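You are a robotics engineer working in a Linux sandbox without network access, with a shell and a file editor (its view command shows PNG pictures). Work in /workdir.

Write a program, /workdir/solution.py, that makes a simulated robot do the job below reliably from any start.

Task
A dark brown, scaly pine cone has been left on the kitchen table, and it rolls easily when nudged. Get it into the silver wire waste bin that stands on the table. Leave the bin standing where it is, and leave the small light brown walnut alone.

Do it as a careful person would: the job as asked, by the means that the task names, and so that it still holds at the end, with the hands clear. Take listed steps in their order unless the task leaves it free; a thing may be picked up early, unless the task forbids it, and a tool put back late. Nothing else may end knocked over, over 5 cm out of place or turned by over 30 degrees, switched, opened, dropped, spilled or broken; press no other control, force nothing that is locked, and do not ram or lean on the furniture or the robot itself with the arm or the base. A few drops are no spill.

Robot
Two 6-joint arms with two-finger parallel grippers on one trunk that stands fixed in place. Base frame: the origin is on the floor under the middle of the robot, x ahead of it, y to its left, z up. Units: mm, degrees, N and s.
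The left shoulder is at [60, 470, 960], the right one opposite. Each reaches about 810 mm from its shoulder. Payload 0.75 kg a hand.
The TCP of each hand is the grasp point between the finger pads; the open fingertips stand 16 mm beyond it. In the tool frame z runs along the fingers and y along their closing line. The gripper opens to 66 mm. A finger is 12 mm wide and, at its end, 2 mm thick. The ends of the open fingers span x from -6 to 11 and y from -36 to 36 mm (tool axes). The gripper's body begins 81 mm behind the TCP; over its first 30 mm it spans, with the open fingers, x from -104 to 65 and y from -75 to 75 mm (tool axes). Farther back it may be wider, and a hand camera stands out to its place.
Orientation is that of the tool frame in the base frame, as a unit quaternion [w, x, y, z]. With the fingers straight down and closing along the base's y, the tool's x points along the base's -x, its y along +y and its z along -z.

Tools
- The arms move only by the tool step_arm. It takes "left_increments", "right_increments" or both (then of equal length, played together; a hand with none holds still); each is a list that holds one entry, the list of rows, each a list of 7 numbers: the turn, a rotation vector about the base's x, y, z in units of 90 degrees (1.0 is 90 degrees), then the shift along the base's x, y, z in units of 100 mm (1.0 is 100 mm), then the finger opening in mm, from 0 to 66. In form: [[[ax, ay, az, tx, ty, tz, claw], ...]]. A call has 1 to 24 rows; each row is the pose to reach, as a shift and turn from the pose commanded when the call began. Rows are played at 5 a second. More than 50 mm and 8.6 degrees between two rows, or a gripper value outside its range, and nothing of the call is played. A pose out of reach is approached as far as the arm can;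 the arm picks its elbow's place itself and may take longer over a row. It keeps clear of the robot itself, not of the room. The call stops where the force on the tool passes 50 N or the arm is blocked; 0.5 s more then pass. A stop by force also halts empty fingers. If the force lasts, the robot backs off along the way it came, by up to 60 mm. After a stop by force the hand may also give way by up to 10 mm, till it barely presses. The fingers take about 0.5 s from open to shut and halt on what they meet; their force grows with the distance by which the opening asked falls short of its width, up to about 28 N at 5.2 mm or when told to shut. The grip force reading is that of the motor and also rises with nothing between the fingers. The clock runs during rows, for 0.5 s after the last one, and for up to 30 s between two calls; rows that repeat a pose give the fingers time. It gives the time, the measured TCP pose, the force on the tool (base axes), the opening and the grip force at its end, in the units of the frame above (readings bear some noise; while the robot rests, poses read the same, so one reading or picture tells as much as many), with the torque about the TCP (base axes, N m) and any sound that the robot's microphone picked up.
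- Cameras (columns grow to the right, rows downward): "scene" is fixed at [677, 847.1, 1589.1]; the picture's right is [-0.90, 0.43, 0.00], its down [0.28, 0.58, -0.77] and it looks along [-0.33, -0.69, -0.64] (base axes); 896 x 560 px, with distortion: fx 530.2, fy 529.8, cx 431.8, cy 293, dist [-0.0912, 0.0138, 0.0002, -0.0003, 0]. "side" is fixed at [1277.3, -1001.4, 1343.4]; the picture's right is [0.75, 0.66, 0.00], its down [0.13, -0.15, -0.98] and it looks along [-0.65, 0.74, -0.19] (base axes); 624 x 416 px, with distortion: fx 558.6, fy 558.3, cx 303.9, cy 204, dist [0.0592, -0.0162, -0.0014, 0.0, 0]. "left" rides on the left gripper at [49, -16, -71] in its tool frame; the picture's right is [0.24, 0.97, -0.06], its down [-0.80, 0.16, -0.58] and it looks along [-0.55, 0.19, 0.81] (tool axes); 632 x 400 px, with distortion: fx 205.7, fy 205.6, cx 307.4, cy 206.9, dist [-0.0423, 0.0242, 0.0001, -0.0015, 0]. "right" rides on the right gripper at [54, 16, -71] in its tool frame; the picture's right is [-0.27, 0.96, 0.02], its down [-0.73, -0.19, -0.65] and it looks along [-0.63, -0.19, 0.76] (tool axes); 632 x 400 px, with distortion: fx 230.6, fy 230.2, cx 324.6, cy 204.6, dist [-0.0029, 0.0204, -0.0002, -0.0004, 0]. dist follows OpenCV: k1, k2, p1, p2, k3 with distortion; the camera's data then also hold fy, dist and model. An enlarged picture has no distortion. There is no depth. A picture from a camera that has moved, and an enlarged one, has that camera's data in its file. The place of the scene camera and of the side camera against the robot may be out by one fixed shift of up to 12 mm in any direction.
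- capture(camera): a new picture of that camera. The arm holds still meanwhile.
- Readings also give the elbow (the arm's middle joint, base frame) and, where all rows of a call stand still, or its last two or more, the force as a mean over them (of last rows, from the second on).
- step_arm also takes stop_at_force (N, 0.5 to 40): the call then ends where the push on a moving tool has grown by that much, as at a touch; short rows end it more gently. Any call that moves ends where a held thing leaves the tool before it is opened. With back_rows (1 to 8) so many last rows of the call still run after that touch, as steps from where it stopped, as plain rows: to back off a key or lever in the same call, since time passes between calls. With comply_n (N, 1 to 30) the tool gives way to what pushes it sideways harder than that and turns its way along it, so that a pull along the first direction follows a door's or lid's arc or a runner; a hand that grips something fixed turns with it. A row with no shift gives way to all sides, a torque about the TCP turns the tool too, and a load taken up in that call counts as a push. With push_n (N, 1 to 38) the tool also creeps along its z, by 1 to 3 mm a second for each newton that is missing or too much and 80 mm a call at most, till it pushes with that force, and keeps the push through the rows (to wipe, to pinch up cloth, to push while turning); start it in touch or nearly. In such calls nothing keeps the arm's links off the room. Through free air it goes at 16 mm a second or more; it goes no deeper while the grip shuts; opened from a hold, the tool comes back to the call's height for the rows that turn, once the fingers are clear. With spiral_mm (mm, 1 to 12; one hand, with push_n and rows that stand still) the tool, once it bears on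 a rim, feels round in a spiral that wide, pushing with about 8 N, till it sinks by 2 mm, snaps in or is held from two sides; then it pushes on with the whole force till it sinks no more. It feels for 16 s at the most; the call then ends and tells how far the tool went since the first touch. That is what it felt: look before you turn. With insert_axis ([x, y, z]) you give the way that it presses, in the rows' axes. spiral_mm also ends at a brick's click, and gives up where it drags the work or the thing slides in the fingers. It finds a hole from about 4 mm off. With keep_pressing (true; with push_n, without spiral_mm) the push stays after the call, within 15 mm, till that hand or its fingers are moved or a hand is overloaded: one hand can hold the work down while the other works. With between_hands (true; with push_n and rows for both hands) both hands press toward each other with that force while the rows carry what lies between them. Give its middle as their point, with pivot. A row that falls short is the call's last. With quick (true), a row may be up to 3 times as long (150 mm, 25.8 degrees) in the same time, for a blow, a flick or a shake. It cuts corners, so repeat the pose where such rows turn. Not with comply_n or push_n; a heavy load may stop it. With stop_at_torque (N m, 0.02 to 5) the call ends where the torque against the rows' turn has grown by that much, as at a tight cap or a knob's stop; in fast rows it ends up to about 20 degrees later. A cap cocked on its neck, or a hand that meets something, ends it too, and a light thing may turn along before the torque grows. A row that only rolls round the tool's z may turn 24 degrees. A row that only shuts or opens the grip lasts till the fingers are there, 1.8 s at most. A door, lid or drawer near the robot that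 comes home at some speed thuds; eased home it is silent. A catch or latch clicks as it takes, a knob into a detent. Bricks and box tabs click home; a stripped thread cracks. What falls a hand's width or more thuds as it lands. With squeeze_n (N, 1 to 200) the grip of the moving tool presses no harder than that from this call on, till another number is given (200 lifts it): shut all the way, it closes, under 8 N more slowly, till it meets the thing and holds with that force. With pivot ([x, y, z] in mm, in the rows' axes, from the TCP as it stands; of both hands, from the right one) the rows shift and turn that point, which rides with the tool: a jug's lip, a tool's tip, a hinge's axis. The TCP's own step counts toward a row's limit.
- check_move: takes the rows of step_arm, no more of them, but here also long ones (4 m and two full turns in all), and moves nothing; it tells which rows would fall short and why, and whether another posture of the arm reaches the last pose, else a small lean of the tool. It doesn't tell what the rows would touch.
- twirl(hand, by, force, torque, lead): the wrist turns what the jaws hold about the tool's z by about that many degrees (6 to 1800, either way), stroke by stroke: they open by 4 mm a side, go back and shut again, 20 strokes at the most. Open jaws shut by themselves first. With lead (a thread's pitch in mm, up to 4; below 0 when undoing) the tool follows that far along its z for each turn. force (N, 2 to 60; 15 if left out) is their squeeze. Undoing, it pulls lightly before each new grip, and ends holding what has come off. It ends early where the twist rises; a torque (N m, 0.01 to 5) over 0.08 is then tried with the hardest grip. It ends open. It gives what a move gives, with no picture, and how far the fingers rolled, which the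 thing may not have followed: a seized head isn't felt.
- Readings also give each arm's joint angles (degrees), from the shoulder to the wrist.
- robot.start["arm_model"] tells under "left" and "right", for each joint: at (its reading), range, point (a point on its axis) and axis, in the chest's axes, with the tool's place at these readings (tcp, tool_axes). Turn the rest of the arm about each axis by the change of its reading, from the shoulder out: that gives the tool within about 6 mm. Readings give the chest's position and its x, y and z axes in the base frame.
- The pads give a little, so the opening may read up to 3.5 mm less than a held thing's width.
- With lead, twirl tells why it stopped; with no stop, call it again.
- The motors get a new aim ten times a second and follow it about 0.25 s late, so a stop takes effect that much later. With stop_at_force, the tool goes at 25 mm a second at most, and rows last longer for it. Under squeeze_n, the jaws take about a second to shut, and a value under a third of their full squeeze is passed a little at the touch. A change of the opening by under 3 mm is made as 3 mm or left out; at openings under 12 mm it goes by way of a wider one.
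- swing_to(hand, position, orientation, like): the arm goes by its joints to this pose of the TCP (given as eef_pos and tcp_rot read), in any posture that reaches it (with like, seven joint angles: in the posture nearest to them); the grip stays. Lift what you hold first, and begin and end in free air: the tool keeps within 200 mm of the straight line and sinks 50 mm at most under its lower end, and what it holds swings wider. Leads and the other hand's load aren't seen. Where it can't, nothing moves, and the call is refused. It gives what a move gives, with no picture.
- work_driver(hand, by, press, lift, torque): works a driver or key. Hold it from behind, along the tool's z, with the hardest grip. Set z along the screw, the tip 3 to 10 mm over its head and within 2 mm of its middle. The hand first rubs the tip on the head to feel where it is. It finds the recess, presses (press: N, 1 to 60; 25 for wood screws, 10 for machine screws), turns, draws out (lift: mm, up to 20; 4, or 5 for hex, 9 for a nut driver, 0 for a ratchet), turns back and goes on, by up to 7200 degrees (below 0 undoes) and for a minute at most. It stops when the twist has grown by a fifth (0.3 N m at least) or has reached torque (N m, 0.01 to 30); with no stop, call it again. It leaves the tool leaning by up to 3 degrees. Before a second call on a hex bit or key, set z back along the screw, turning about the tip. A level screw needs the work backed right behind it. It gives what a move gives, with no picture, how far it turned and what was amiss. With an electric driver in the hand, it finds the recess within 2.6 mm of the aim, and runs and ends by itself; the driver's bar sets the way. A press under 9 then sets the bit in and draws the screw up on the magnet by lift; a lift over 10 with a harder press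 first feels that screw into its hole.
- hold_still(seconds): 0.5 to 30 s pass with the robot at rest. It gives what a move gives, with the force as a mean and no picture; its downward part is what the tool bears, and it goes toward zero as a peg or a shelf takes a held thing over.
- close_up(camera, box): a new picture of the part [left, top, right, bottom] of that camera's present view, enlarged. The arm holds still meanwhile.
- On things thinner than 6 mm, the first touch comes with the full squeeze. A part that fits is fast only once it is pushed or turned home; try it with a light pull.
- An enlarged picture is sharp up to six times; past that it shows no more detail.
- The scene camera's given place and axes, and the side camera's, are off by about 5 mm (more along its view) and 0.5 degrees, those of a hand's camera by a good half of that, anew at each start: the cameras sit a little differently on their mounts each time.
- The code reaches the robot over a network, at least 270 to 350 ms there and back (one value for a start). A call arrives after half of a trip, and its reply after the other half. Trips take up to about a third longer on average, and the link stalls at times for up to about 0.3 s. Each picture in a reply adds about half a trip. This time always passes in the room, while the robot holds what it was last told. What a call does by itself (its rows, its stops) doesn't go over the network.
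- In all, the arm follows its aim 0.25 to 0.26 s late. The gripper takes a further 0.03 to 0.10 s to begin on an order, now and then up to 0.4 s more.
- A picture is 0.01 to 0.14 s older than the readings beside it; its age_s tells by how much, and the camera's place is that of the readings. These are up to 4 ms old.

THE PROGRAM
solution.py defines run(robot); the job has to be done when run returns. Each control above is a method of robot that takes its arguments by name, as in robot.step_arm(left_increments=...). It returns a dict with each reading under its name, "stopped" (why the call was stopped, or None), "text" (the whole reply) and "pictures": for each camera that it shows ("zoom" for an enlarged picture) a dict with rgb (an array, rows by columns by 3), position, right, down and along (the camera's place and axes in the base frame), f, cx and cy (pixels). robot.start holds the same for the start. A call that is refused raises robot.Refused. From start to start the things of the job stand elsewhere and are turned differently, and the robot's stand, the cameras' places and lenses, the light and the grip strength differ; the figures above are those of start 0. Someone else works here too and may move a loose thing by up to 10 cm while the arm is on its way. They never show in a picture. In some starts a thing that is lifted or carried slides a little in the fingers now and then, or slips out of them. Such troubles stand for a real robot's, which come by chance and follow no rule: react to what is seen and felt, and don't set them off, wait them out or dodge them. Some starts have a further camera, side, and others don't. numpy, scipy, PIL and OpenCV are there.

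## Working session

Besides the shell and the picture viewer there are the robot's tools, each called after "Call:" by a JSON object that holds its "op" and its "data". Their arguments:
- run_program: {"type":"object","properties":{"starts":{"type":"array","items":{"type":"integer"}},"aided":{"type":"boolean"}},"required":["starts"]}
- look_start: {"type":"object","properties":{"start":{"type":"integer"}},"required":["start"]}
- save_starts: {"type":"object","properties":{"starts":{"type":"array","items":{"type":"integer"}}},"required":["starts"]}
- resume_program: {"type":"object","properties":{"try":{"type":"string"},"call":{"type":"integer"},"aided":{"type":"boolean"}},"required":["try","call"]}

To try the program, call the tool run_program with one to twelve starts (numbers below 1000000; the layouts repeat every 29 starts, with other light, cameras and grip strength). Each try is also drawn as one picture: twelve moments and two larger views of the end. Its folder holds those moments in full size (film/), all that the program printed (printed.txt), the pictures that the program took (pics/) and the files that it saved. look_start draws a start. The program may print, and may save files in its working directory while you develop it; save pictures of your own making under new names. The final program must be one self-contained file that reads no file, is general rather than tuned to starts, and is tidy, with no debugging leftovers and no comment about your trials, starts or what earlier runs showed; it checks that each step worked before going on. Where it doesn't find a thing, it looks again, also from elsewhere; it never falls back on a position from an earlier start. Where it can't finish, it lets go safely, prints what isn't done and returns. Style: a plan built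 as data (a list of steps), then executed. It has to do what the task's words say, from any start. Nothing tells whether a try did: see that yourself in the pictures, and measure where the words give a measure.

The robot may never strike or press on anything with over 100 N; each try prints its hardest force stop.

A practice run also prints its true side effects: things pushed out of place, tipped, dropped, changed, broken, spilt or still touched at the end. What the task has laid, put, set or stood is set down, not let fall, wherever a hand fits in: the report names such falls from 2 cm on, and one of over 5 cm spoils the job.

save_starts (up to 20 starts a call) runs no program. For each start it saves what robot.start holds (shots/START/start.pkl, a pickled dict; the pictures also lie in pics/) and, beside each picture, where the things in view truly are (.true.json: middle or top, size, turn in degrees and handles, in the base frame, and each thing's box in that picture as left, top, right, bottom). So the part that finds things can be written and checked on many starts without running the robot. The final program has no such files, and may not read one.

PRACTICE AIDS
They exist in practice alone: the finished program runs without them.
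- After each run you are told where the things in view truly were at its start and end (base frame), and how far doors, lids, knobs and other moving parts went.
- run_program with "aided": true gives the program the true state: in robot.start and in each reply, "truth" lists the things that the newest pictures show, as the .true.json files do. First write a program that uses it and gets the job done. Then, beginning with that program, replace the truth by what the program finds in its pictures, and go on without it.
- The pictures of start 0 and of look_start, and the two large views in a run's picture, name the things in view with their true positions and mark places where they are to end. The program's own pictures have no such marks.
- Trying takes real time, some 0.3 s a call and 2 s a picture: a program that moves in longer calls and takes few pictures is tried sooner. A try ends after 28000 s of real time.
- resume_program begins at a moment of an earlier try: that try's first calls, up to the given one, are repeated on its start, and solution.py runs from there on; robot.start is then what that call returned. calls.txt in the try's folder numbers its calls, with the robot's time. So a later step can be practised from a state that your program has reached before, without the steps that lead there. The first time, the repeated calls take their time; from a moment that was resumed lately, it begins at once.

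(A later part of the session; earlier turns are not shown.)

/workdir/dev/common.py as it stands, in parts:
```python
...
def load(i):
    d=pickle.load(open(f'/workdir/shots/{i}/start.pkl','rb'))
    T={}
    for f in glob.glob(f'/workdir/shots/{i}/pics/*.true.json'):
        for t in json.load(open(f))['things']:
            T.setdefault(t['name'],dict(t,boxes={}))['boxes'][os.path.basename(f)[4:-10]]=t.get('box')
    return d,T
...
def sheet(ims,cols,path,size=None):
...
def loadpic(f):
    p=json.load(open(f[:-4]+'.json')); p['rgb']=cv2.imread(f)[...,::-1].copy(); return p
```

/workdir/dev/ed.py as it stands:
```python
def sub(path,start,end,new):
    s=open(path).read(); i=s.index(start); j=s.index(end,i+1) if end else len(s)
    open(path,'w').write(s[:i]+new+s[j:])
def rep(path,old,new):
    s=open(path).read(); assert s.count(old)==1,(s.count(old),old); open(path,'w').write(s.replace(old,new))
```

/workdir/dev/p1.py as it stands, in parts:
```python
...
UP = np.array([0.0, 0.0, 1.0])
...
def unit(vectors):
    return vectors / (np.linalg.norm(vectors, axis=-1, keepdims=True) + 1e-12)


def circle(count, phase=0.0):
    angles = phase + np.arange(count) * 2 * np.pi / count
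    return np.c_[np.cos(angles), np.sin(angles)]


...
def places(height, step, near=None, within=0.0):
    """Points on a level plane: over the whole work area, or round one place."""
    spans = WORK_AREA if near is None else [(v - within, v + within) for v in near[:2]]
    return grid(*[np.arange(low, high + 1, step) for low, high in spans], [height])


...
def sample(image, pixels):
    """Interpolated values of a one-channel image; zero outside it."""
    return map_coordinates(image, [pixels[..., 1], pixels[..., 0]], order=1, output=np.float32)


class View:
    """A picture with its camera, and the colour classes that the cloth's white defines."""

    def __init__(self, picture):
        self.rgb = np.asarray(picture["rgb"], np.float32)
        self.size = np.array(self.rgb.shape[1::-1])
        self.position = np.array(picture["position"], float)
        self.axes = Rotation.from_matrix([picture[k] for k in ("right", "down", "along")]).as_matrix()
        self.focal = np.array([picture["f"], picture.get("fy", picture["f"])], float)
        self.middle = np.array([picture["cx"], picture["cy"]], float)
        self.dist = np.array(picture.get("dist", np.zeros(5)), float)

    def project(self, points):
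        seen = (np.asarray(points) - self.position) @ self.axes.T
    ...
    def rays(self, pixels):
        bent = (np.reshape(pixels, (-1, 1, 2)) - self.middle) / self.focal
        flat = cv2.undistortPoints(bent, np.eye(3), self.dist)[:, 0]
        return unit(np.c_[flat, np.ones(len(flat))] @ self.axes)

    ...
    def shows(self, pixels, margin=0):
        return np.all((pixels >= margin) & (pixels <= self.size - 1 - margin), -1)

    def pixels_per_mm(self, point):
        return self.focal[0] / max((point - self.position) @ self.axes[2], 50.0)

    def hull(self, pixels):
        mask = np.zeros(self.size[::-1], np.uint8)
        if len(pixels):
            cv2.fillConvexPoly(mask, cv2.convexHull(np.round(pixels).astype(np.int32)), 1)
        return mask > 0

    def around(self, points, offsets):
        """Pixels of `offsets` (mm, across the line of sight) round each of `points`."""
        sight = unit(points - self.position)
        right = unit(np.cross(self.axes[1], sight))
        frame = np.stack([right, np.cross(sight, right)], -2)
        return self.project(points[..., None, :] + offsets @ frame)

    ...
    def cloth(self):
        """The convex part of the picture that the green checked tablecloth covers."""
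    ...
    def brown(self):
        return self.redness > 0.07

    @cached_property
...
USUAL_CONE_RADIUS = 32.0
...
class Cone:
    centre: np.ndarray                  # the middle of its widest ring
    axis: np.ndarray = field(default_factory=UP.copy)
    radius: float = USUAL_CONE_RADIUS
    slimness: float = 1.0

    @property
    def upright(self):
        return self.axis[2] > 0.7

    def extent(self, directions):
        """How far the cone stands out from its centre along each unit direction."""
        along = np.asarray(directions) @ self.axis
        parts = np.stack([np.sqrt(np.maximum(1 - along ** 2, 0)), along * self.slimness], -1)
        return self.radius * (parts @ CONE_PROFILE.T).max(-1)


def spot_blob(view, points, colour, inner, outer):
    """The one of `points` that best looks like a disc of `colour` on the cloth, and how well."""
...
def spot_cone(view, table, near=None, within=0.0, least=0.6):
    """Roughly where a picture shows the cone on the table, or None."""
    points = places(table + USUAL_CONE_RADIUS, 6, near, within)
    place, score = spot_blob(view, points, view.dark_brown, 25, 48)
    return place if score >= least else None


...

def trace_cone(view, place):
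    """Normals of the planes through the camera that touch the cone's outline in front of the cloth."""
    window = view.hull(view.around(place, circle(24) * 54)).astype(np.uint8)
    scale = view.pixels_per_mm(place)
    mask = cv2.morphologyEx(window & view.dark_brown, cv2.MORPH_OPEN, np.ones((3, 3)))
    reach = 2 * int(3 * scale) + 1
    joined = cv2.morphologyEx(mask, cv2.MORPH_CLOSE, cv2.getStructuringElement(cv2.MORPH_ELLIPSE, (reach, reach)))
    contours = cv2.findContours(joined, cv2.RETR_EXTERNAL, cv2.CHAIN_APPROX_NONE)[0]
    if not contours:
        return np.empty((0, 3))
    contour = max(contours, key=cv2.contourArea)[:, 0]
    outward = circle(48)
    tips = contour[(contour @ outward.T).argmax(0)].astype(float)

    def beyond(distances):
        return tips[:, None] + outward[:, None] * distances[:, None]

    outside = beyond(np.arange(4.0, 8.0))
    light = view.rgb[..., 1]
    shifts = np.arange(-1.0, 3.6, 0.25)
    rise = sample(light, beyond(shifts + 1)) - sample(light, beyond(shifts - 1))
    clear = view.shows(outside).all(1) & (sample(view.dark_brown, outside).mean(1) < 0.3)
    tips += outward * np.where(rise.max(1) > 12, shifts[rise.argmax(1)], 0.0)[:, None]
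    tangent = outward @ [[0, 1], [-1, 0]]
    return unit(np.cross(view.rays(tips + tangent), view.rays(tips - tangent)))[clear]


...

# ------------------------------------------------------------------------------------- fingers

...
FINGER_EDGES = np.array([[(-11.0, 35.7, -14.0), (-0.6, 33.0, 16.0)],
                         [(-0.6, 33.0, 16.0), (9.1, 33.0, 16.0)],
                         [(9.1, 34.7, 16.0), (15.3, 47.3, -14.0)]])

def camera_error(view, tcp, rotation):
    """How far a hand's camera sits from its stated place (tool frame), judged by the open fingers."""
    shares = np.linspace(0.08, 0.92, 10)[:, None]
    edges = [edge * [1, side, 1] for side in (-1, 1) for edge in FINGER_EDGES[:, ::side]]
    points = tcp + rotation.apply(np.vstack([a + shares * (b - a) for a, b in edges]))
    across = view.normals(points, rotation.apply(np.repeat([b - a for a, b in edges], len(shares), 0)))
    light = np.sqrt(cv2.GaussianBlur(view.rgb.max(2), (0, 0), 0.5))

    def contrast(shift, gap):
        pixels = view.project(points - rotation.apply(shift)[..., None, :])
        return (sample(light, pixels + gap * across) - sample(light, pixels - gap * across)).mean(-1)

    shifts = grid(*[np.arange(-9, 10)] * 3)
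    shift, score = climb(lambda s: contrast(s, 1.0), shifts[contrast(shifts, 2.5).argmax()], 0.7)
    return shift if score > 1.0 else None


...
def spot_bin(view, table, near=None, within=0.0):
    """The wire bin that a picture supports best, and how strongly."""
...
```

View /workdir/dev/v.png

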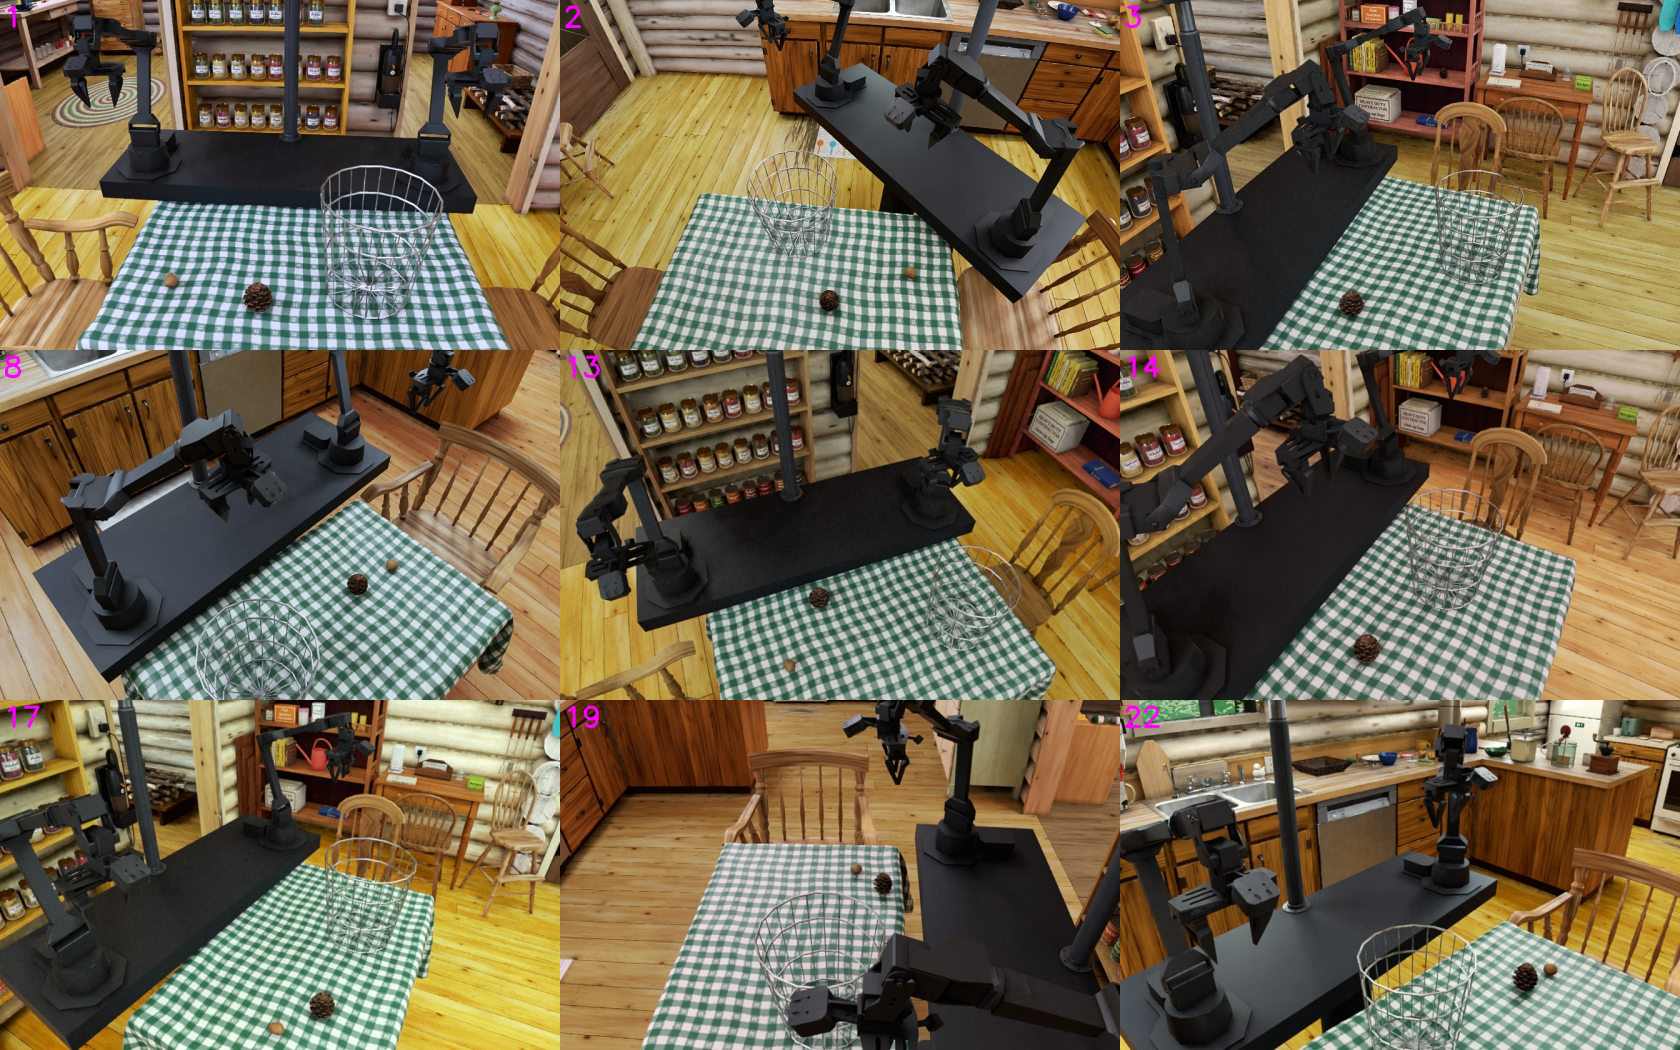

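```bash
cd /workdir/dev && cat > t_misc.py <<'EOF'
from common import *
import p1
from p1 import *
from multiprocessing import Pool
cv2.setNumThreads(1)
def one(i):
    d,T=load(i);o=[i]
    c=T['pine cone'];b=T['wire waste basket'];z=c['foot_top_z'][0];Bt=np.array(b['centre']);Ct=np.array(c['centre'])
    v=View(d['pictures']['scene'])
    op=p1.places
    p1.places=lambda *a:(lambda P:P[np.linalg.norm((P-Bt)[:,:2],axis=1)>70])(op(*a))
    _,f=spot_bin(v,z);p1.places=op
    o.append('false %.3f true %.3f'%(f,spot_bin(v,z,Bt,120)[1]))
    for cam in ('side','left','right'):
        if cam not in d['pictures']: continue
        v=View(d['pictures'][cam])
        if not v.shows(v.project(np.r_[Bt[:2],z]),10): continue
        B,s=spot_bin(v,z,Bt,120);p=spot_cone(v,z)
        o.append('| %s %.2f %s cone %s'%(cam,s,B and (B.foot-Bt)[:2].round().astype(int),None if p is None else (p-Ct)[:2].round().astype(int)))
    return o
with Pool(2) as P:
    for r in P.map(one,range(0,29)): print(*r)
EOF
time python t_misc.py
```

```text
0 false 0.085 true 0.249 | side 0.19 [ 9 -4] cone [ 6 -5] | left 0.05 [-30 -31] cone None
1 false 0.085 true 0.205 | side 0.19 [ 9 -8] cone [ 14 -12] | left 0.05 [  5 -32] cone [-77 383]
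2 false 0.117 true 0.271 | left 0.05 [8 8] cone [35 10] | right 0.05 [-110 -101] cone None
3 false 0.114 true 0.211 | side 0.17 [-3 -9] cone [ -4 -10] | left 0.04 [-119 -106] cone [176 524] | right 0.04 [-39 -32] cone [-1 -4]
4 false 0.113 true 0.238 | side 0.24 [5 1] cone [8 3] | left 0.13 [ 0 15] cone [162 371]
5 false 0.085 true 0.182 | side 0.20 [ 15 -12] cone [12 -9] | left 0.13 [11 25] cone [24 24]
6 false 0.066 true 0.183 | left 0.09 [-28   2] cone [-18 -18] | right 0.07 [-50 -35] cone None
7 false 0.066 true 0.196 | left 0.08 [-60  79] cone [160 601] | right 0.10 [ 8 -1] cone [ 9 -5]
8 false 0.069 true 0.259 | side 0.25 [-12  -4] cone [-5  4] | right 0.11 [ 15 -10] cone [ 18 -13]
9 false 0.072 true 0.220 | left 0.12 [18 20] cone [104 502]
10 false 0.080 true 0.212 | side 0.19 [  7 -10] cone [11 -6] | right 0.10 [  8 -14] cone [  1 -20]
11 false 0.080 true 0.167 | side 0.19 [-10   7] cone [-5  8] | right 0.08 [27 57] cone [ 0 76]
12 false 0.136 true 0.265 | side 0.18 [9 3] cone [ 7 -3] | left 0.07 [-29  34] cone [ 11 -44] | right 0.05 [ -16 -100] cone [  35 -491]
13 false 0.091 true 0.176 | side 0.19 [-3  7] cone [-7 10] | left 0.25 [ 1 -4] cone [268 197]
14 false 0.118 true 0.218 | left 0.13 [-13  50] cone [167 520] | right 0.06 [21 -4] cone [11  1]
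15 false 0.050 true 0.115 | side 0.16 [-19   0] cone [-23  -2] | left 0.11 [-10 -38] cone [-37  -4]
16 false 0.104 true 0.191 | side 0.13 [-2 -1] cone [-2 -4] | left 0.16 [ 11 -14] cone [ 5 -9]
17 false 0.091 true 0.187 | side 0.22 [-8 -2] cone [-3  2] | left 0.09 [  3 -17] cone [-42 473]
18 false 0.134 true 0.201 | side 0.17 [-4  0] cone [ 0 -4] | left 0.21 [ 9 16] cone [32 14]
19 false 0.079 true 0.210 | left 0.09 [-14 -26] cone [ -3 731] | right 0.09 [ 30 -24] cone [ 15 -16]
20 false 0.090 true 0.162 | side 0.21 [  8 -10] cone [12 -9] | left 0.05 [  3 -21] cone [ 29 366]
21 false 0.068 true 0.224 | left 0.11 [-14 -18] cone [177 530] | right 0.11 [11 -3] cone [ 1 -3]
22 false 0.089 true 0.258 | side 0.26 [3 6] cone [ 0 11] | left 0.10 [14 15] cone [22 14] | right 0.12 [-13   4] cone [  49 -526]
23 false 0.090 true 0.218 | side 0.15 [-2 25] cone [-5 23] | left 0.12 [ -4 -10] cone [-26   9]
24 false 0.048 true 0.252 | side 0.21 [ 1 -6] cone [ 5 -7] | left 0.08 [ 3 31] cone [ 21 535] | right 0.03 [-22 -31] cone [11 29]
25 false 0.100 true 0.226 | side 0.19 [ -1 -13] cone [  2 -13] | left 0.06 [  0 -63] cone [113 435]
26 false 0.078 true 0.209 | side 0.18 [-8  7] cone [-4  5] | left 0.14 [10  0] cone [ 63 584]
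27 false 0.102 true 0.223 | left 0.05 [12 19] cone [42  4]
28 false 0.063 true 0.217 | side 0.13 [ 7 -4] cone [1 1] | left 0.13 [-23 -23] cone [-14 -38]
real	2m49.450s
user	5m6.991s
sys	0m4.015s
```

```bash
cd /workdir/dev && cat > t_misc.py <<'EOF'
from common import *
from p1 import *
ims=[]
for i,cam in ((3,'left'),(4,'left'),(12,'right'),(13,'left'),(19,'left'),(24,'left')):
    d,T=load(i);c=T['pine cone'];z=c['foot_top_z'][0]
    v=View(d['pictures'][cam]);p,s=spot_blob(v,places(z+32,6),v.dark_brown,25,48)
    im=d['pictures'][cam]['rgb'].copy();u=v.project(p);cv2.circle(im,tuple(int(x) for x in u),int(48*v.pixels_per_mm(p)),(255,0,255),1)
    u=v.project(np.array(c['centre']));cv2.circle(im,tuple(int(x) for x in u),20,(255,255,0),1)
    print(i,s);ims.append(im)
sheet(ims,3,'v.png',(600,380))
EOF
time python t_misc.py
```

```text
3 0.7149908
4 0.68724114
12 0.744571
13 0.7191053
19 0.60796565
24 0.69991314
real	0m1.132s
user	0m0.751s
sys	0m0.139s
```

View /workdir/dev/v.png

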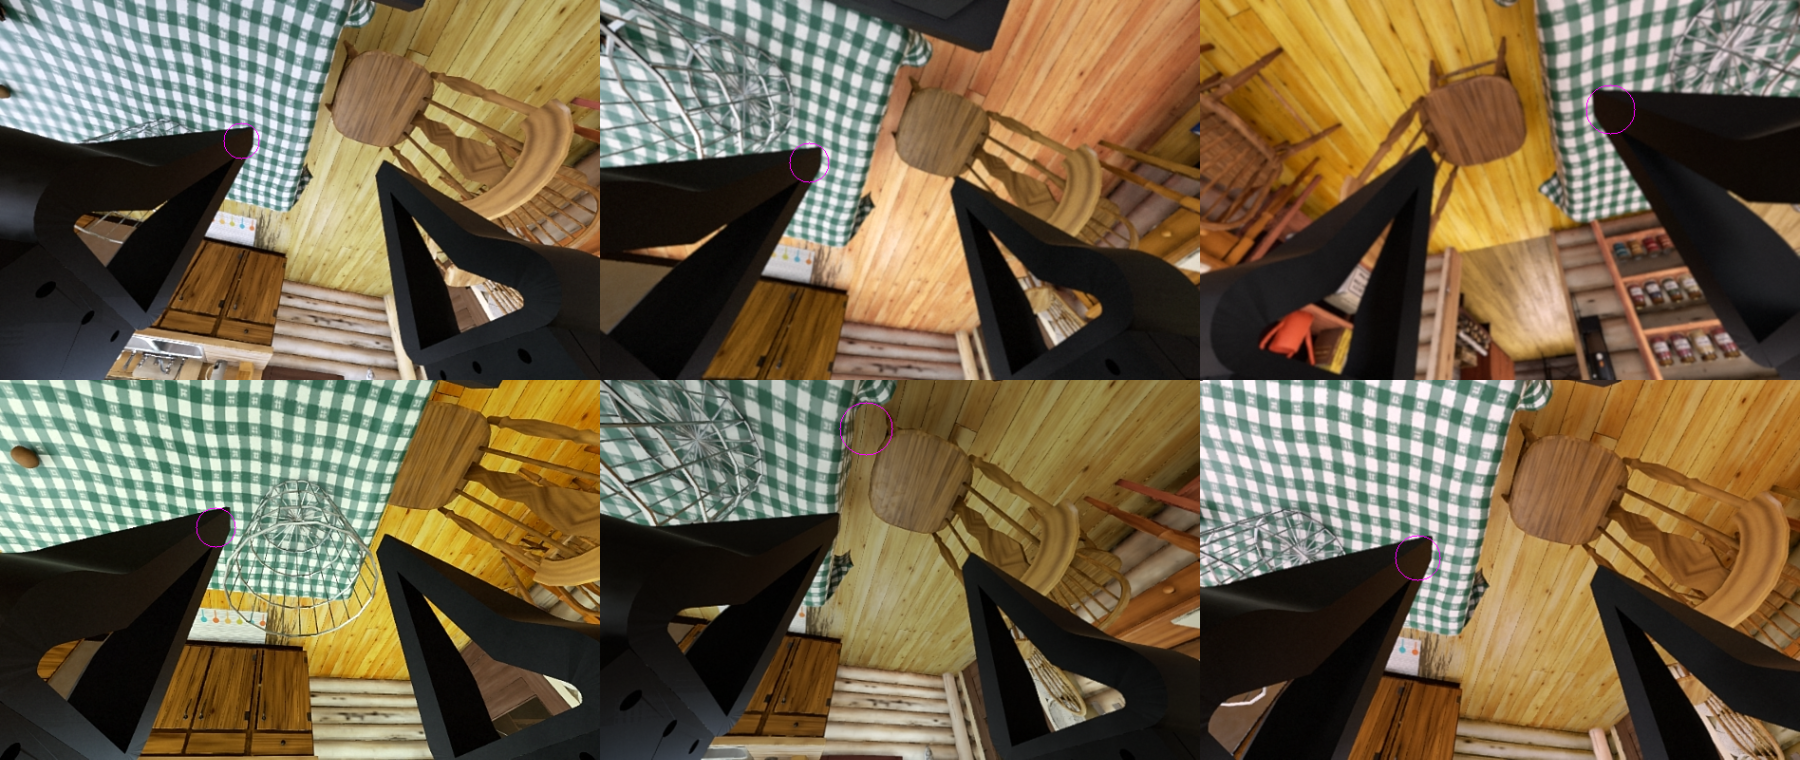

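```bash
cd /workdir/dev && cp p1.py p1_old.py && cp p2.py p2_old.py && cat > e1.py <<'EOF'
from ed import *
rep('p1.py','''        self.dist = np.array(picture.get("dist", np.zeros(5)), float)
''','''        self.dist = np.array(picture.get("dist", np.zeros(5)), float)
        self.hidden = np.zeros(self.size[::-1], bool)
''')
rep('p1.py','''        return self.redness > 0.07
''','''        return (self.redness > 0.07) & ~self.hidden
''')
sub('p1.py','def trace_cone','# ------------------------------------------------------------------------------------- fingers','''class Outline(NamedTuple):
    camera: np.ndarray
    normals: np.ndarray                 # of planes through the camera that touch the cone


def trace_cone(view, place):
    """The part of the cone's outline that lies in front of the cloth."""
    backdrop = (view.cloth & ~view.hidden).astype(np.uint8)
    window = view.hull(view.around(place, circle(24) * 54)) & backdrop
    mask = cv2.morphologyEx(window & view.dark_brown, cv2.MORPH_OPEN, disc(1))
    mask = cv2.morphologyEx(mask, cv2.MORPH_CLOSE, disc(3 * view.pixels_per_mm(place)))
    body = cv2.morphologyEx(mask, cv2.MORPH_OPEN, disc(10 * view.pixels_per_mm(place)))
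    mask &= cv2.dilate(body, disc(9 * view.pixels_per_mm(place)))
    contours = cv2.findContours(mask, cv2.RETR_EXTERNAL, cv2.CHAIN_APPROX_NONE)[0]
    if not contours:
        return Outline(view.position, np.empty((0, 3)))
    contour = max(contours, key=cv2.contourArea)[:, 0]
    outward = circle(48)
    tips = contour[(contour @ outward.T).argmax(0)].astype(float)

    def beyond(distances):
        return tips[:, None] + outward[:, None] * distances[:, None]

    clear = sample(cv2.erode(backdrop, disc(5), borderValue=0), tips) > 0
    clear &= sample(view.brown, beyond(np.arange(5.0, 9.0))).mean(1) < 0.3
    light = view.rgb[..., 1]
    shifts = np.arange(-1.0, 3.6, 0.25)
    rise = sample(light, beyond(shifts + 1)) - sample(light, beyond(shifts - 1))
    tips += outward * np.where(rise.max(1) > 12, shifts[rise.argmax(1)], 0.0)[:, None]
    tangent = outward @ [[0, 1], [-1, 0]]
    return Outline(view.position, unit(np.cross(view.rays(tips + tangent), view.rays(tips - tangent)))[clear])


class ConeFit(NamedTuple):
    cone: Cone                          # as it appears from the last outline's camera
    skew: Rotation                      # turns a move as the arm reads it into the move that its camera sees
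    misfit: float


def fit_cone(outlines, guess):
    """The cone, lying or standing like `guess`, that fits outlines taken from a moving hand."""
    last = outlines[-1].camera

    def build(x):
        cone = Cone(guess.centre + x[:3], unit(guess.axis + x[3:6]), USUAL_CONE_RADIUS + x[6], 1 + x[7])
        return cone, Rotation.from_rotvec(x[8:])

    def gaps(x):
        cone, skew = build(x)
        return np.concatenate([normals @ (cone.centre - last - skew.apply(camera - last)) + cone.extent(normals)
                               for camera, normals in outlines])

    give = np.r_[[100] * 3, [0.06, 0.06, 0.06] if guess.upright else [1.0, 1.0, 0.1], 3, 0.08, [0.1] * 3]
    fit = least_squares(lambda x: np.r_[gaps(x * give), x], np.zeros(len(give)), loss="soft_l1")
    return ConeFit(*build(fit.x * give), np.sqrt(2 * fit.cost / (len(fit.fun) - len(give))))


''')
rep('p1.py','''class View:
''','''def disc(radius):
    return cv2.getStructuringElement(cv2.MORPH_ELLIPSE, (2 * int(radius) + 1,) * 2)


class View:
''')
rep('p1.py','''def camera_error(view''','''def finger_mask(view, tcp, rotation):
    """The part of a hand camera's picture that the open fingers cover."""
    (left_root, left_tip), _, (right_tip, right_root) = FINGER_EDGES
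    corners = np.array([left_tip, right_tip, 2.4 * left_root - 1.4 * left_tip, 2.4 * right_root - 1.4 * right_tip])
    left, right = [view.hull(view.project(tcp + rotation.apply(corners * [1, side, 1]))) for side in (-1, 1)]
    return cv2.dilate((left | right).astype(np.uint8), disc(6)) > 0


def camera_error(view''')
EOF
python e1.py && cat > t_hand.py <<'EOF'
from common import *
from p1 import *
import re,sys
ims=[]
for run in sys.argv[1:]:
    i=int(run.split('start')[1])
    d,T=load(i);C=np.array(T['pine cone']['centre'])
    fs=[f for f in sorted(glob.glob(f'/workdir/runs/{run}/pics/*.png')) if re.search('left|right',f) and '/000_' not in f]
    h='left' if 'left' in fs[0] else 'right'
    v0=View(d['pictures'][h]);R0=Ro.from_quat(d[h+'_tcp_rot'],scalar_first=True);p0=np.array(d[h+'_eef_pos'])
    mount=R0.inv().apply(v0.position-p0);A=v0.axes@R0.as_matrix();e0=camera_error(v0,p0,R0)
    O=[];print(run,T['pine cone']['size'])
    for f in fs[:4]:
        pic=loadpic(f);v=View(pic);R=Ro.from_matrix(v.axes.T@A);p=v.position-R.apply(mount)
        v.position+=R.apply(e0);v.hidden=finger_mask(v,p,R)
        pl=spot_cone(v,C[2]-38,C,100,0.4)
        if pl is None: print('none');continue
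        o=trace_cone(v,pl);O=O[:1]+[o];c,sk,m=fit_cone(O,Cone(pl))
        print(f[-13:-10],len(o.normals),'%.2f sl %.2f R %.1f'%(m,c.slimness,c.radius),'seen',R.inv().apply(c.centre-p).round(1),'skew',sk.as_rotvec(degrees=True).round(1))
        im=pic['rgb'].copy();im[v.hidden,2]=120;im[~v.cloth]//=2
        for n in o.normals:
            r=unit(c.centre-v.position);r=r-n*(r@n);u=v.project(v.position+100*r);cv2.circle(im,tuple(int(round(x)) for x in u),1,(255,0,255),-1)
        ims.append(im[:260,110:520])
sheet(ims,4,'v.png',(410,260))
EOF
python t_hand.py 005_start1 005_start11 007_start10 007_start22 007_start23 007_start6
```

```text
005_start1 [69.0, 69.0, 68.0]
005 48 0.65 sl 0.93 R 10.5 seen [39.3  6.  -4.1] skew [0. 0. 0.]
009 41 0.64 sl 0.90 R 33.4 seen [ 5.   1.5 83.7] skew [-1.2  0.7 -0.5]
014 37 0.68 sl 0.90 R 33.7 seen [ 6.9 -0.  53.8] skew [-1.1  0.8 -0.3]
019 36 0.67 sl 0.90 R 33.7 seen [ 7.7  1.1 53.1] skew [-1.1  0.7 -0.4]
005_start11 [68.0, 68.0, 70.0]
005 48 0.48 sl 0.94 R 28.8 seen [  3.3   5.9 125.4] skew [0. 0. 0.]
008 48 0.49 sl 0.94 R 33.0 seen [ 6.3 -4.5 83.7] skew [ 3.  -1.3  1.5]
012 48 0.46 sl 0.94 R 33.1 seen [ 4.3  0.8 53.3] skew [ 3.1 -1.5  1.4]
015 48 0.45 sl 0.93 R 33.2 seen [ 4.8  0.2 41.2] skew [ 3.1 -1.6  1.4]
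007_start10 [68.0, 68.0, 74.0]
004 48 0.33 sl 0.98 R 30.8 seen [  7.6  -4.4 138.3] skew [0. 0. 0.]
011 48 0.31 sl 0.94 R 33.0 seen [ 5.4  3.  89.4] skew [-2.4  0.2  0.1]
014 48 0.31 sl 0.93 R 33.3 seen [ 4.7  0.2 56. ] skew [-2.5  0.4  0. ]
016 48 0.29 sl 0.93 R 33.3 seen [ 4.9  0.4 39. ] skew [-2.4  0.6  0. ]
007_start22 [68.0, 68.0, 73.0]
/00 48 0.52 sl 0.97 R 26.1 seen [  8.2   3.3 106.9] skew [0. 0. 0.]
/00 48 0.51 sl 0.92 R 32.6 seen [10.7 -4.3 88.6] skew [ 2.8 -1.5  0.5]
/01 48 0.52 sl 0.89 R 33.0 seen [ 2.5 -0.5 51.6] skew [ 3.2 -1.4  0.1]
/01 45 0.49 sl 0.91 R 33.1 seen [ 3.  -0.3 38.3] skew [ 3.4 -1.3  0.1]
007_start23 [68.0, 68.0, 77.0]
/00 48 0.47 sl 1.03 R 28.3 seen [  9.3   1.2 119.6] skew [0. 0. 0.]
/01 48 0.46 sl 1.01 R 32.2 seen [ 5.   1.1 81.5] skew [ 0.   0.2 -0. ]
/02 48 0.43 sl 1.00 R 32.5 seen [ 5.8  0.4 55.9] skew [-0.1  0.2 -0. ]
/02 48 0.43 sl 0.99 R 32.6 seen [ 6.4  0.5 39.7] skew [ 0.   0.3 -0. ]
007_start6 [67.0, 67.0, 70.0]
/00 48 0.55 sl 0.96 R 22.9 seen [17.3 -4.3 87.6] skew [0. 0. 0.]
/01 48 0.57 sl 0.96 R 31.9 seen [ 4.1  1.6 84.2] skew [-1.1  1.8 -0.4]
/01 48 0.51 sl 0.95 R 32.4 seen [ 3.2 -1.  52.3] skew [-0.9  1.8 -0.3]
/02 48 0.51 sl 0.96 R 32.4 seen [ 5.1  0.1 38.4] skew [-0.9  1.8 -0.3]
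```

View /workdir/dev/v.png

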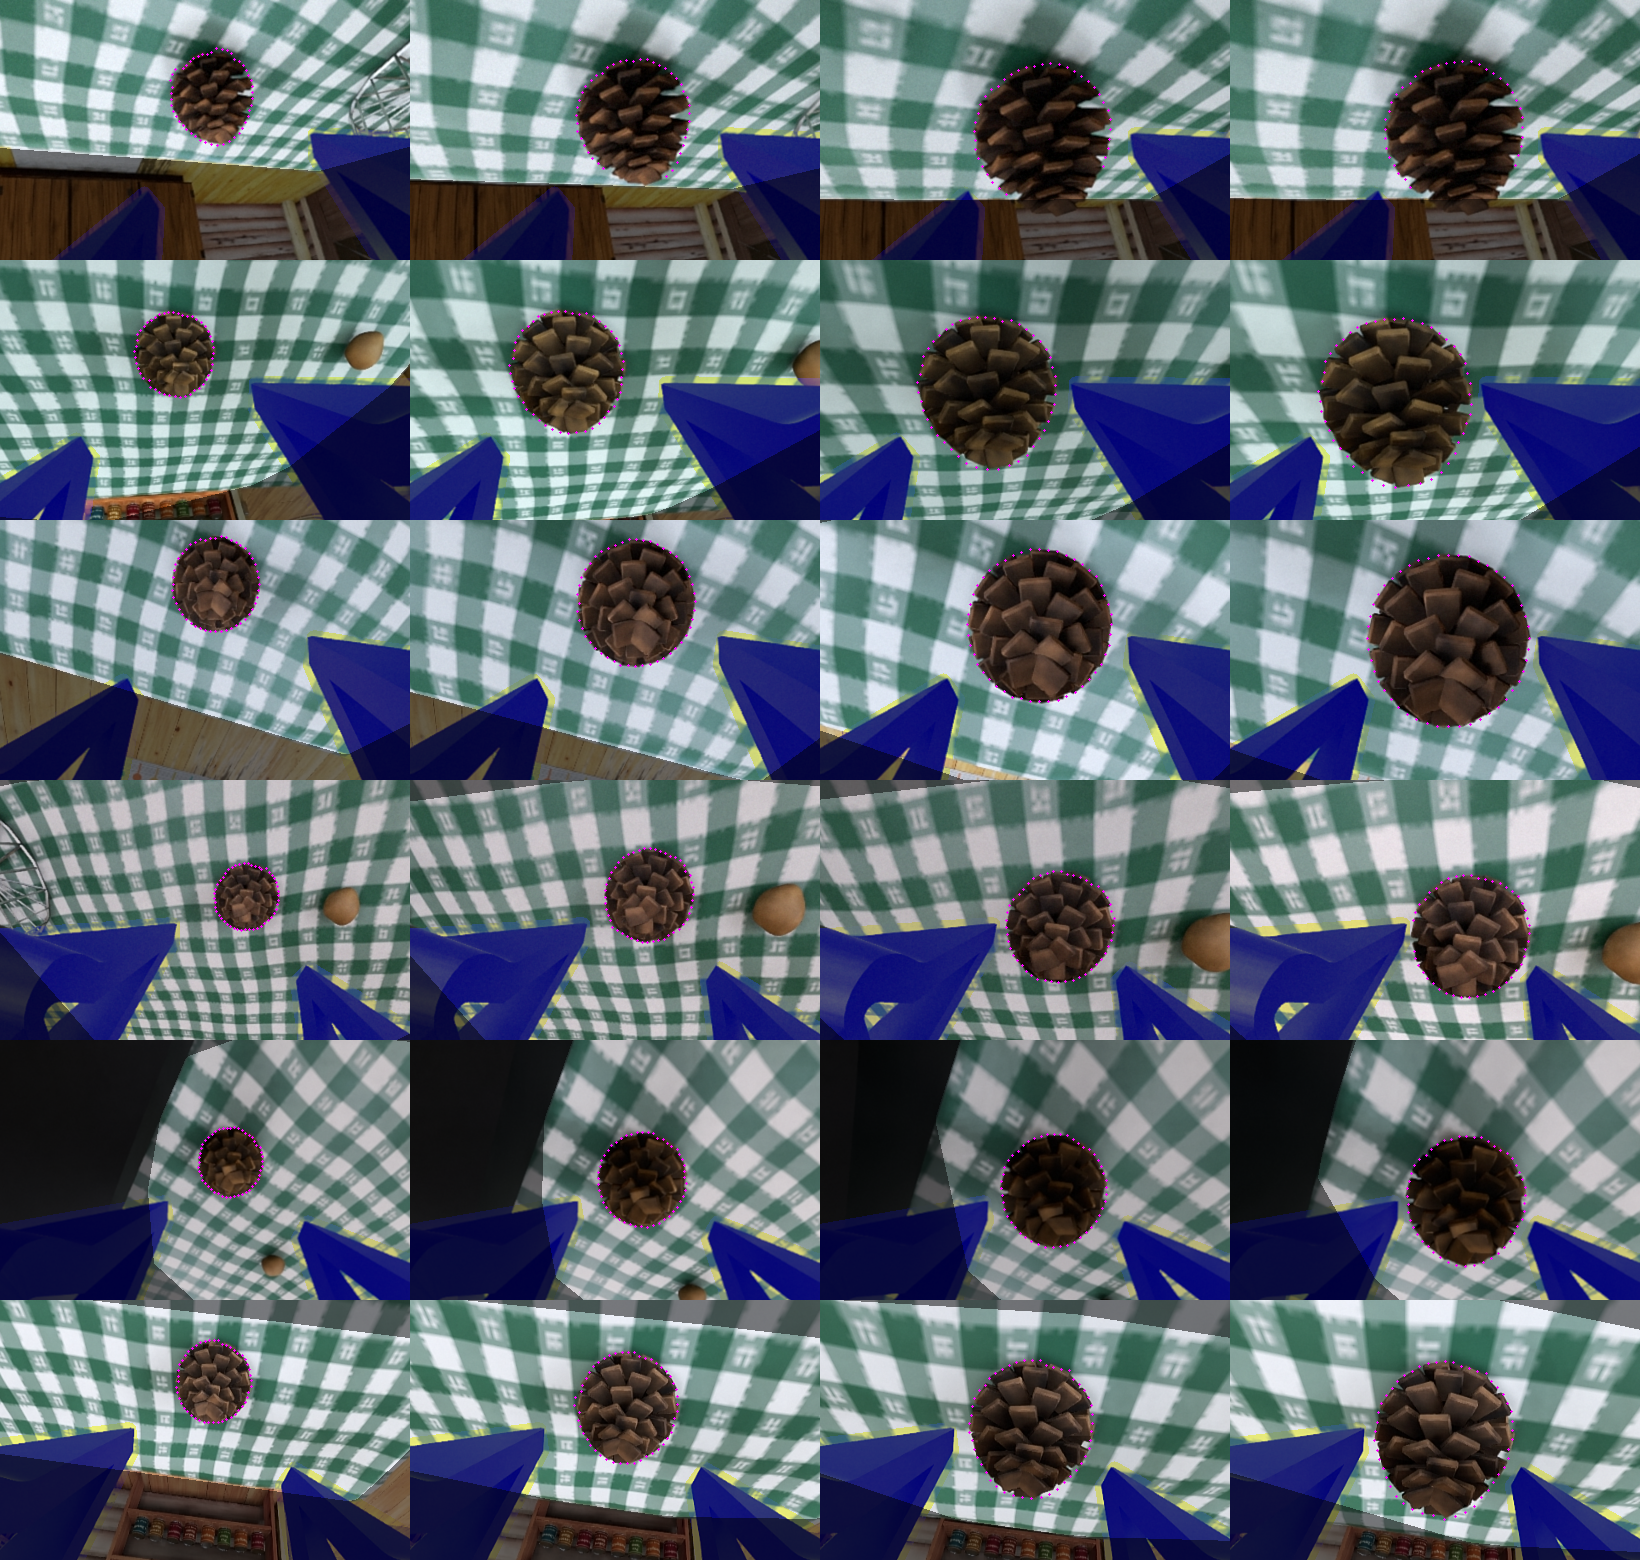

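```bash
cd /workdir/dev && cat > e1.py <<'EOF'
from ed import *
rep('p1.py','''        return np.concatenate([normals @ (cone.centre - last - skew.apply(camera - last)) + cone.extent(normals)
                               for camera, normals in outlines])
''','''        return np.concatenate([normals @ (cone.centre - last - skew.apply(camera - last)) + cone.extent(normals)
                               for camera, normals in outlines]) * USUAL_CONE_RADIUS / cone.radius
''')
rep('p1.py','''    def extent(self, directions):''','''    @property
    def ring_height(self):
        return self.extent(-UP)

    def extent(self, directions):''')
rep('p1.py','''# ------------------------------------------------------------------------------------- fingers
''','''def recognise_cone(outline, place):
    """The cone that fits one outline best: standing, unless lying some way fits clearly better."""
    standing = fit_cone([outline], Cone(place))
    lying = min((fit_cone([outline], Cone(place, unit(np.r_[way, -0.3]))) for way in circle(6)), key=lambda f: f.misfit)
    return lying if lying.misfit < 0.7 * standing.misfit else standing


# ------------------------------------------------------------------------------------- fingers
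''')
EOF
python e1.py && cat > p2.py <<'EOF'
# ---------------------------------------------------------------------------------------- arms

SHOULDERS = {"left": np.array([60.0, 470.0, 960.0]), "right": np.array([60.0, -470.0, 960.0])}
UPPER_ARM, FOREARM, HAND_LENGTH = 305.9, 300.0, 199.7
OPEN, SHUT = 66.0, 0.0
# The hand as balls (x, y, z, radius) in the tool frame; the last one is the room for the cone.
HAND_BALLS = np.array([(x, side * y, z, radius) for side in (-1, 1) for x, y, z, radius in
                       [(4, 35, 10, 7), (3, 42, -8, 13), (0, 50, -32, 18), (0, 56, -60, 22), (0, 55, -96, 27)]]
                      + [(0, 0, -100, 32), (-82, 0, -107, 37), (50, 0, -86, 30), (0, 0, -145, 38), (0, 0, -195, 38),
                         (4, 0, -3, 36)], float)
LINK_RADIUS = 34.0


class Setback(Exception):
    """A step did not work out; the job goes on from a fresh look."""


class Pose(NamedTuple):
    position: np.ndarray
    rotation: Rotation

    @property
    def forward(self):
        return self.rotation.apply(UP)

    @property
    def wrist(self):
        return self.position - HAND_LENGTH * self.forward

    def to_base(self, points):
        return self.position + self.rotation.apply(points)

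    def shifted(self, by):
        return Pose(self.position + by, self.rotation)

    def swung(self, rotation):
        """The pose with the same wrist and another rotation."""
        return Pose(self.wrist + rotation.apply(HAND_LENGTH * UP), rotation)


class Posture(NamedTuple):
    """How a hand is held: its fingers lean by `tilt` from straight down, `yaw` away from outward."""
    tilt: float
    yaw: float = 0.0
    roll: float = 0.0


class Arm:
    """One arm: its geometry, its latest readings, and moves to absolute poses."""

    def __init__(self, robot, side):
        self.robot, self.side, self.shoulder = robot, side, SHOULDERS[side]
        self.readings = robot.start
        self.commanded = self.pose
        self.opening = OPEN
        self.camera_shift = None
        self.way_out = []               # poses that lead out of a tight place, in order

    @property
    def pose(self):
        w, x, y, z = self.readings[f"{self.side}_tcp_rot"]
        return Pose(np.array(self.readings[f"{self.side}_eef_pos"], float), Rotation.from_quat([x, y, z, w]))

    @property
    def width(self):
        return self.readings[f"{self.side}_grip_width"]

    @property
    def holding(self):
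        return self.opening == SHUT and self.width > 25

    def distance(self, point):
        return np.linalg.norm((point - self.shoulder)[..., :2], axis=-1)

    def heading(self, point):
        """The turn about the vertical that points the arm at `point`."""
        x, y = (point - self.shoulder)[:2]
        return Rotation.from_rotvec(np.arctan2(y, x) * UP)

    def aimed(self, point, posture, distance=0.0):
        """The pose that has `point` on the middle line of the pads, `distance` ahead of the TCP."""
        angles = [posture.yaw, 180 - posture.tilt, posture.roll]
        rotation = self.heading(point) * Rotation.from_euler("ZYZ", angles, degrees=True)
        return Pose(point - rotation.apply(ahead(distance)), rotation)

    def lookout(self, toward):
        """A pose high over the table with the hand's camera looking down and out."""
        return self.aimed(self.shoulder + self.heading(toward).apply([270, 0, 230]), Posture(0))

    @property
    def home(self):
        return self.lookout(self.shoulder + [1, 0, 0])

    def elbow(self, pose):
        """Where the elbow is at `pose`; None if that is out of reach or needs the arm nearly straight."""
        line = pose.wrist - self.shoulder
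        length = np.linalg.norm(line)
        if not 170 < length < 596:
            return None
        along = (length ** 2 + UPPER_ARM ** 2 - FOREARM ** 2) / (2 * length)
        upward = unit(UP - line * line[2] / length ** 2)
        elbow = self.shoulder + line * along / length + upward * np.sqrt(UPPER_ARM ** 2 - along ** 2)
        return elbow if unit(pose.wrist - elbow) @ pose.forward > np.cos(np.radians(118)) else None

    def balls(self, pose):
        """Centres and radii of balls that cover the arm at `pose`; None if it can't be there."""
        elbow = self.elbow(pose)
        if elbow is None:
            return None
        links = np.vstack([np.linspace(self.shoulder, elbow, 7)[2:], np.linspace(elbow, pose.wrist, 9)[1:-1]])
        return np.vstack([links, pose.to_base(HAND_BALLS[:, :3])]), np.r_[[LINK_RADIUS] * len(links), HAND_BALLS[:, 3]]

    def between(self, start, end, shares):
        """Poses on the way between two poses, with the wrist sweeping round the shoulder."""
        headings = [self.heading(pose.wrist) for pose in (start, end)]
        wrists = [h.inv().apply(pose.wrist - self.shoulder) for h, pose in zip(headings, (start, end))]
        turns = [h.inv() * pose.rotation for h, pose in zip(headings, (start, end))]
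        heading, turn = [a * Rotation.from_rotvec(np.outer(shares, (a.inv() * b).as_rotvec())) for a, b in (headings, turns)]
        wrist = self.shoulder + heading.apply(wrists[0] + np.outer(shares, wrists[1] - wrists[0]))
        return [Pose(w + rotation.apply(HAND_LENGTH * UP), rotation) for w, rotation in zip(wrist, heading * turn)]

    def path(self, start, end, step):
        """Poses from `start` (left out) to `end`, about `step` mm and at most 7 degrees apart."""
        marks = self.between(start, end, np.linspace(0, 1, 9))
        worst = max(max(np.linalg.norm(b.position - a.position) / step,
                        np.degrees((b.rotation * a.rotation.inv()).magnitude()) / 7) for a, b in zip(marks, marks[1:]))
        return self.between(start, end, np.linspace(0, 1, int(8 * worst) + 2)[1:])

    def play(self, poses, **options):
        """Run poses as the rows of one call; tells why it was stopped, or None."""
        rows = [np.r_[(pose.rotation * self.commanded.rotation.inv()).as_rotvec(degrees=True) / 90,
                      (pose.position - self.commanded.position) / 100, self.opening].tolist() for pose in poses]
        self.readings = self.robot.step_arm(**{f"{self.side}_increments": [rows]}, **options)
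        cut_short = self.readings["stopped"] or "out of reach" in self.readings["text"]
        self.commanded = self.pose if cut_short else poses[-1]
        return self.readings["stopped"]

    def move(self, *goals, step=35.0):
        was_holding = self.holding
        poses = [pose for a, b in zip((self.commanded, *goals), goals) for pose in self.path(a, b, step)]
        for first in range(0, len(poses), 24):
            stopped = self.play(poses[first:first + 24])
            if was_holding and not self.holding:
                raise Setback("the cone slipped out of the fingers")
            if stopped:
                raise Setback(f"the {self.side} arm was stopped: {stopped}")

    def creep(self, position, step=6.0):
        """Bring the TCP's reading to a nearby position in spite of friction, most exactly along the closing line."""
        self.move(self.commanded.shifted(position - self.pose.position), step=step)
        closing = self.pose.rotation.apply([0, 1, 0])
        for _ in range(8):
            miss = (position - self.pose.position) @ closing
            if abs(miss) < 0.5:
                break
            self.move(self.commanded.shifted(np.clip(miss, -4, 4) * closing))

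    def grip(self, opening, **options):
        self.opening = opening
        self.play([self.commanded] * 2, **options)

    def back_out(self):
        way_out, self.way_out = self.way_out, []
        self.move(*way_out, step=12)

    def look(self):
        """A picture from the open hand's camera, with the camera's place corrected against the fingers."""
        view = View(self.robot.capture(camera=self.side)["pictures"][self.side])
        if self.camera_shift is None:
            self.camera_shift = camera_error(view, *self.pose)
        if self.camera_shift is not None:
            view.position += self.pose.rotation.apply(self.camera_shift)
        view.hidden = finger_mask(view, *self.pose)
        return view


def ahead(distance):
    """A point on the middle line of the pads, in the tool frame."""
    return np.array([4.0, 0.0, distance])


EOF
python t_hand.py 005_start1 007_start10 007_start6
```

```text
005_start1 [69.0, 69.0, 68.0]
005 48 0.79 sl 0.90 R 32.1 seen [  6.1  -3.6 142.2] skew [0. 0. 0.]
009 41 0.62 sl 0.90 R 33.8 seen [ 4.3  1.4 85.9] skew [-1.3  0.8 -0.5]
014 37 0.65 sl 0.90 R 33.9 seen [ 6.5 -0.1 54.9] skew [-1.2  0.8 -0.3]
019 36 0.65 sl 0.90 R 33.9 seen [ 7.3  1.  54.2] skew [-1.2  0.8 -0.4]
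007_start10 [68.0, 68.0, 74.0]
004 48 0.33 sl 0.98 R 32.1 seen [  5.9  -5.2 146.8] skew [0. 0. 0.]
011 48 0.31 sl 0.95 R 33.1 seen [ 5.2  2.9 90.1] skew [-2.4  0.2  0.1]
014 48 0.30 sl 0.94 R 33.4 seen [ 4.6  0.2 56.3] skew [-2.5  0.4  0. ]
016 48 0.28 sl 0.94 R 33.3 seen [ 4.8  0.3 39.2] skew [-2.4  0.6  0. ]
007_start6 [67.0, 67.0, 70.0]
/00 48 0.59 sl 0.95 R 32.0 seen [  3.3  -1.9 151.1] skew [0. 0. 0.]
/01 48 0.57 sl 0.96 R 32.2 seen [ 3.5  1.8 86.3] skew [-1.1  2.  -0.4]
/01 48 0.51 sl 0.95 R 32.5 seen [ 3.  -1.  52.9] skew [-0.9  1.9 -0.3]
/02 48 0.50 sl 0.96 R 32.5 seen [ 4.9  0.2 38.8] skew [-0.9  1.9 -0.3]
```

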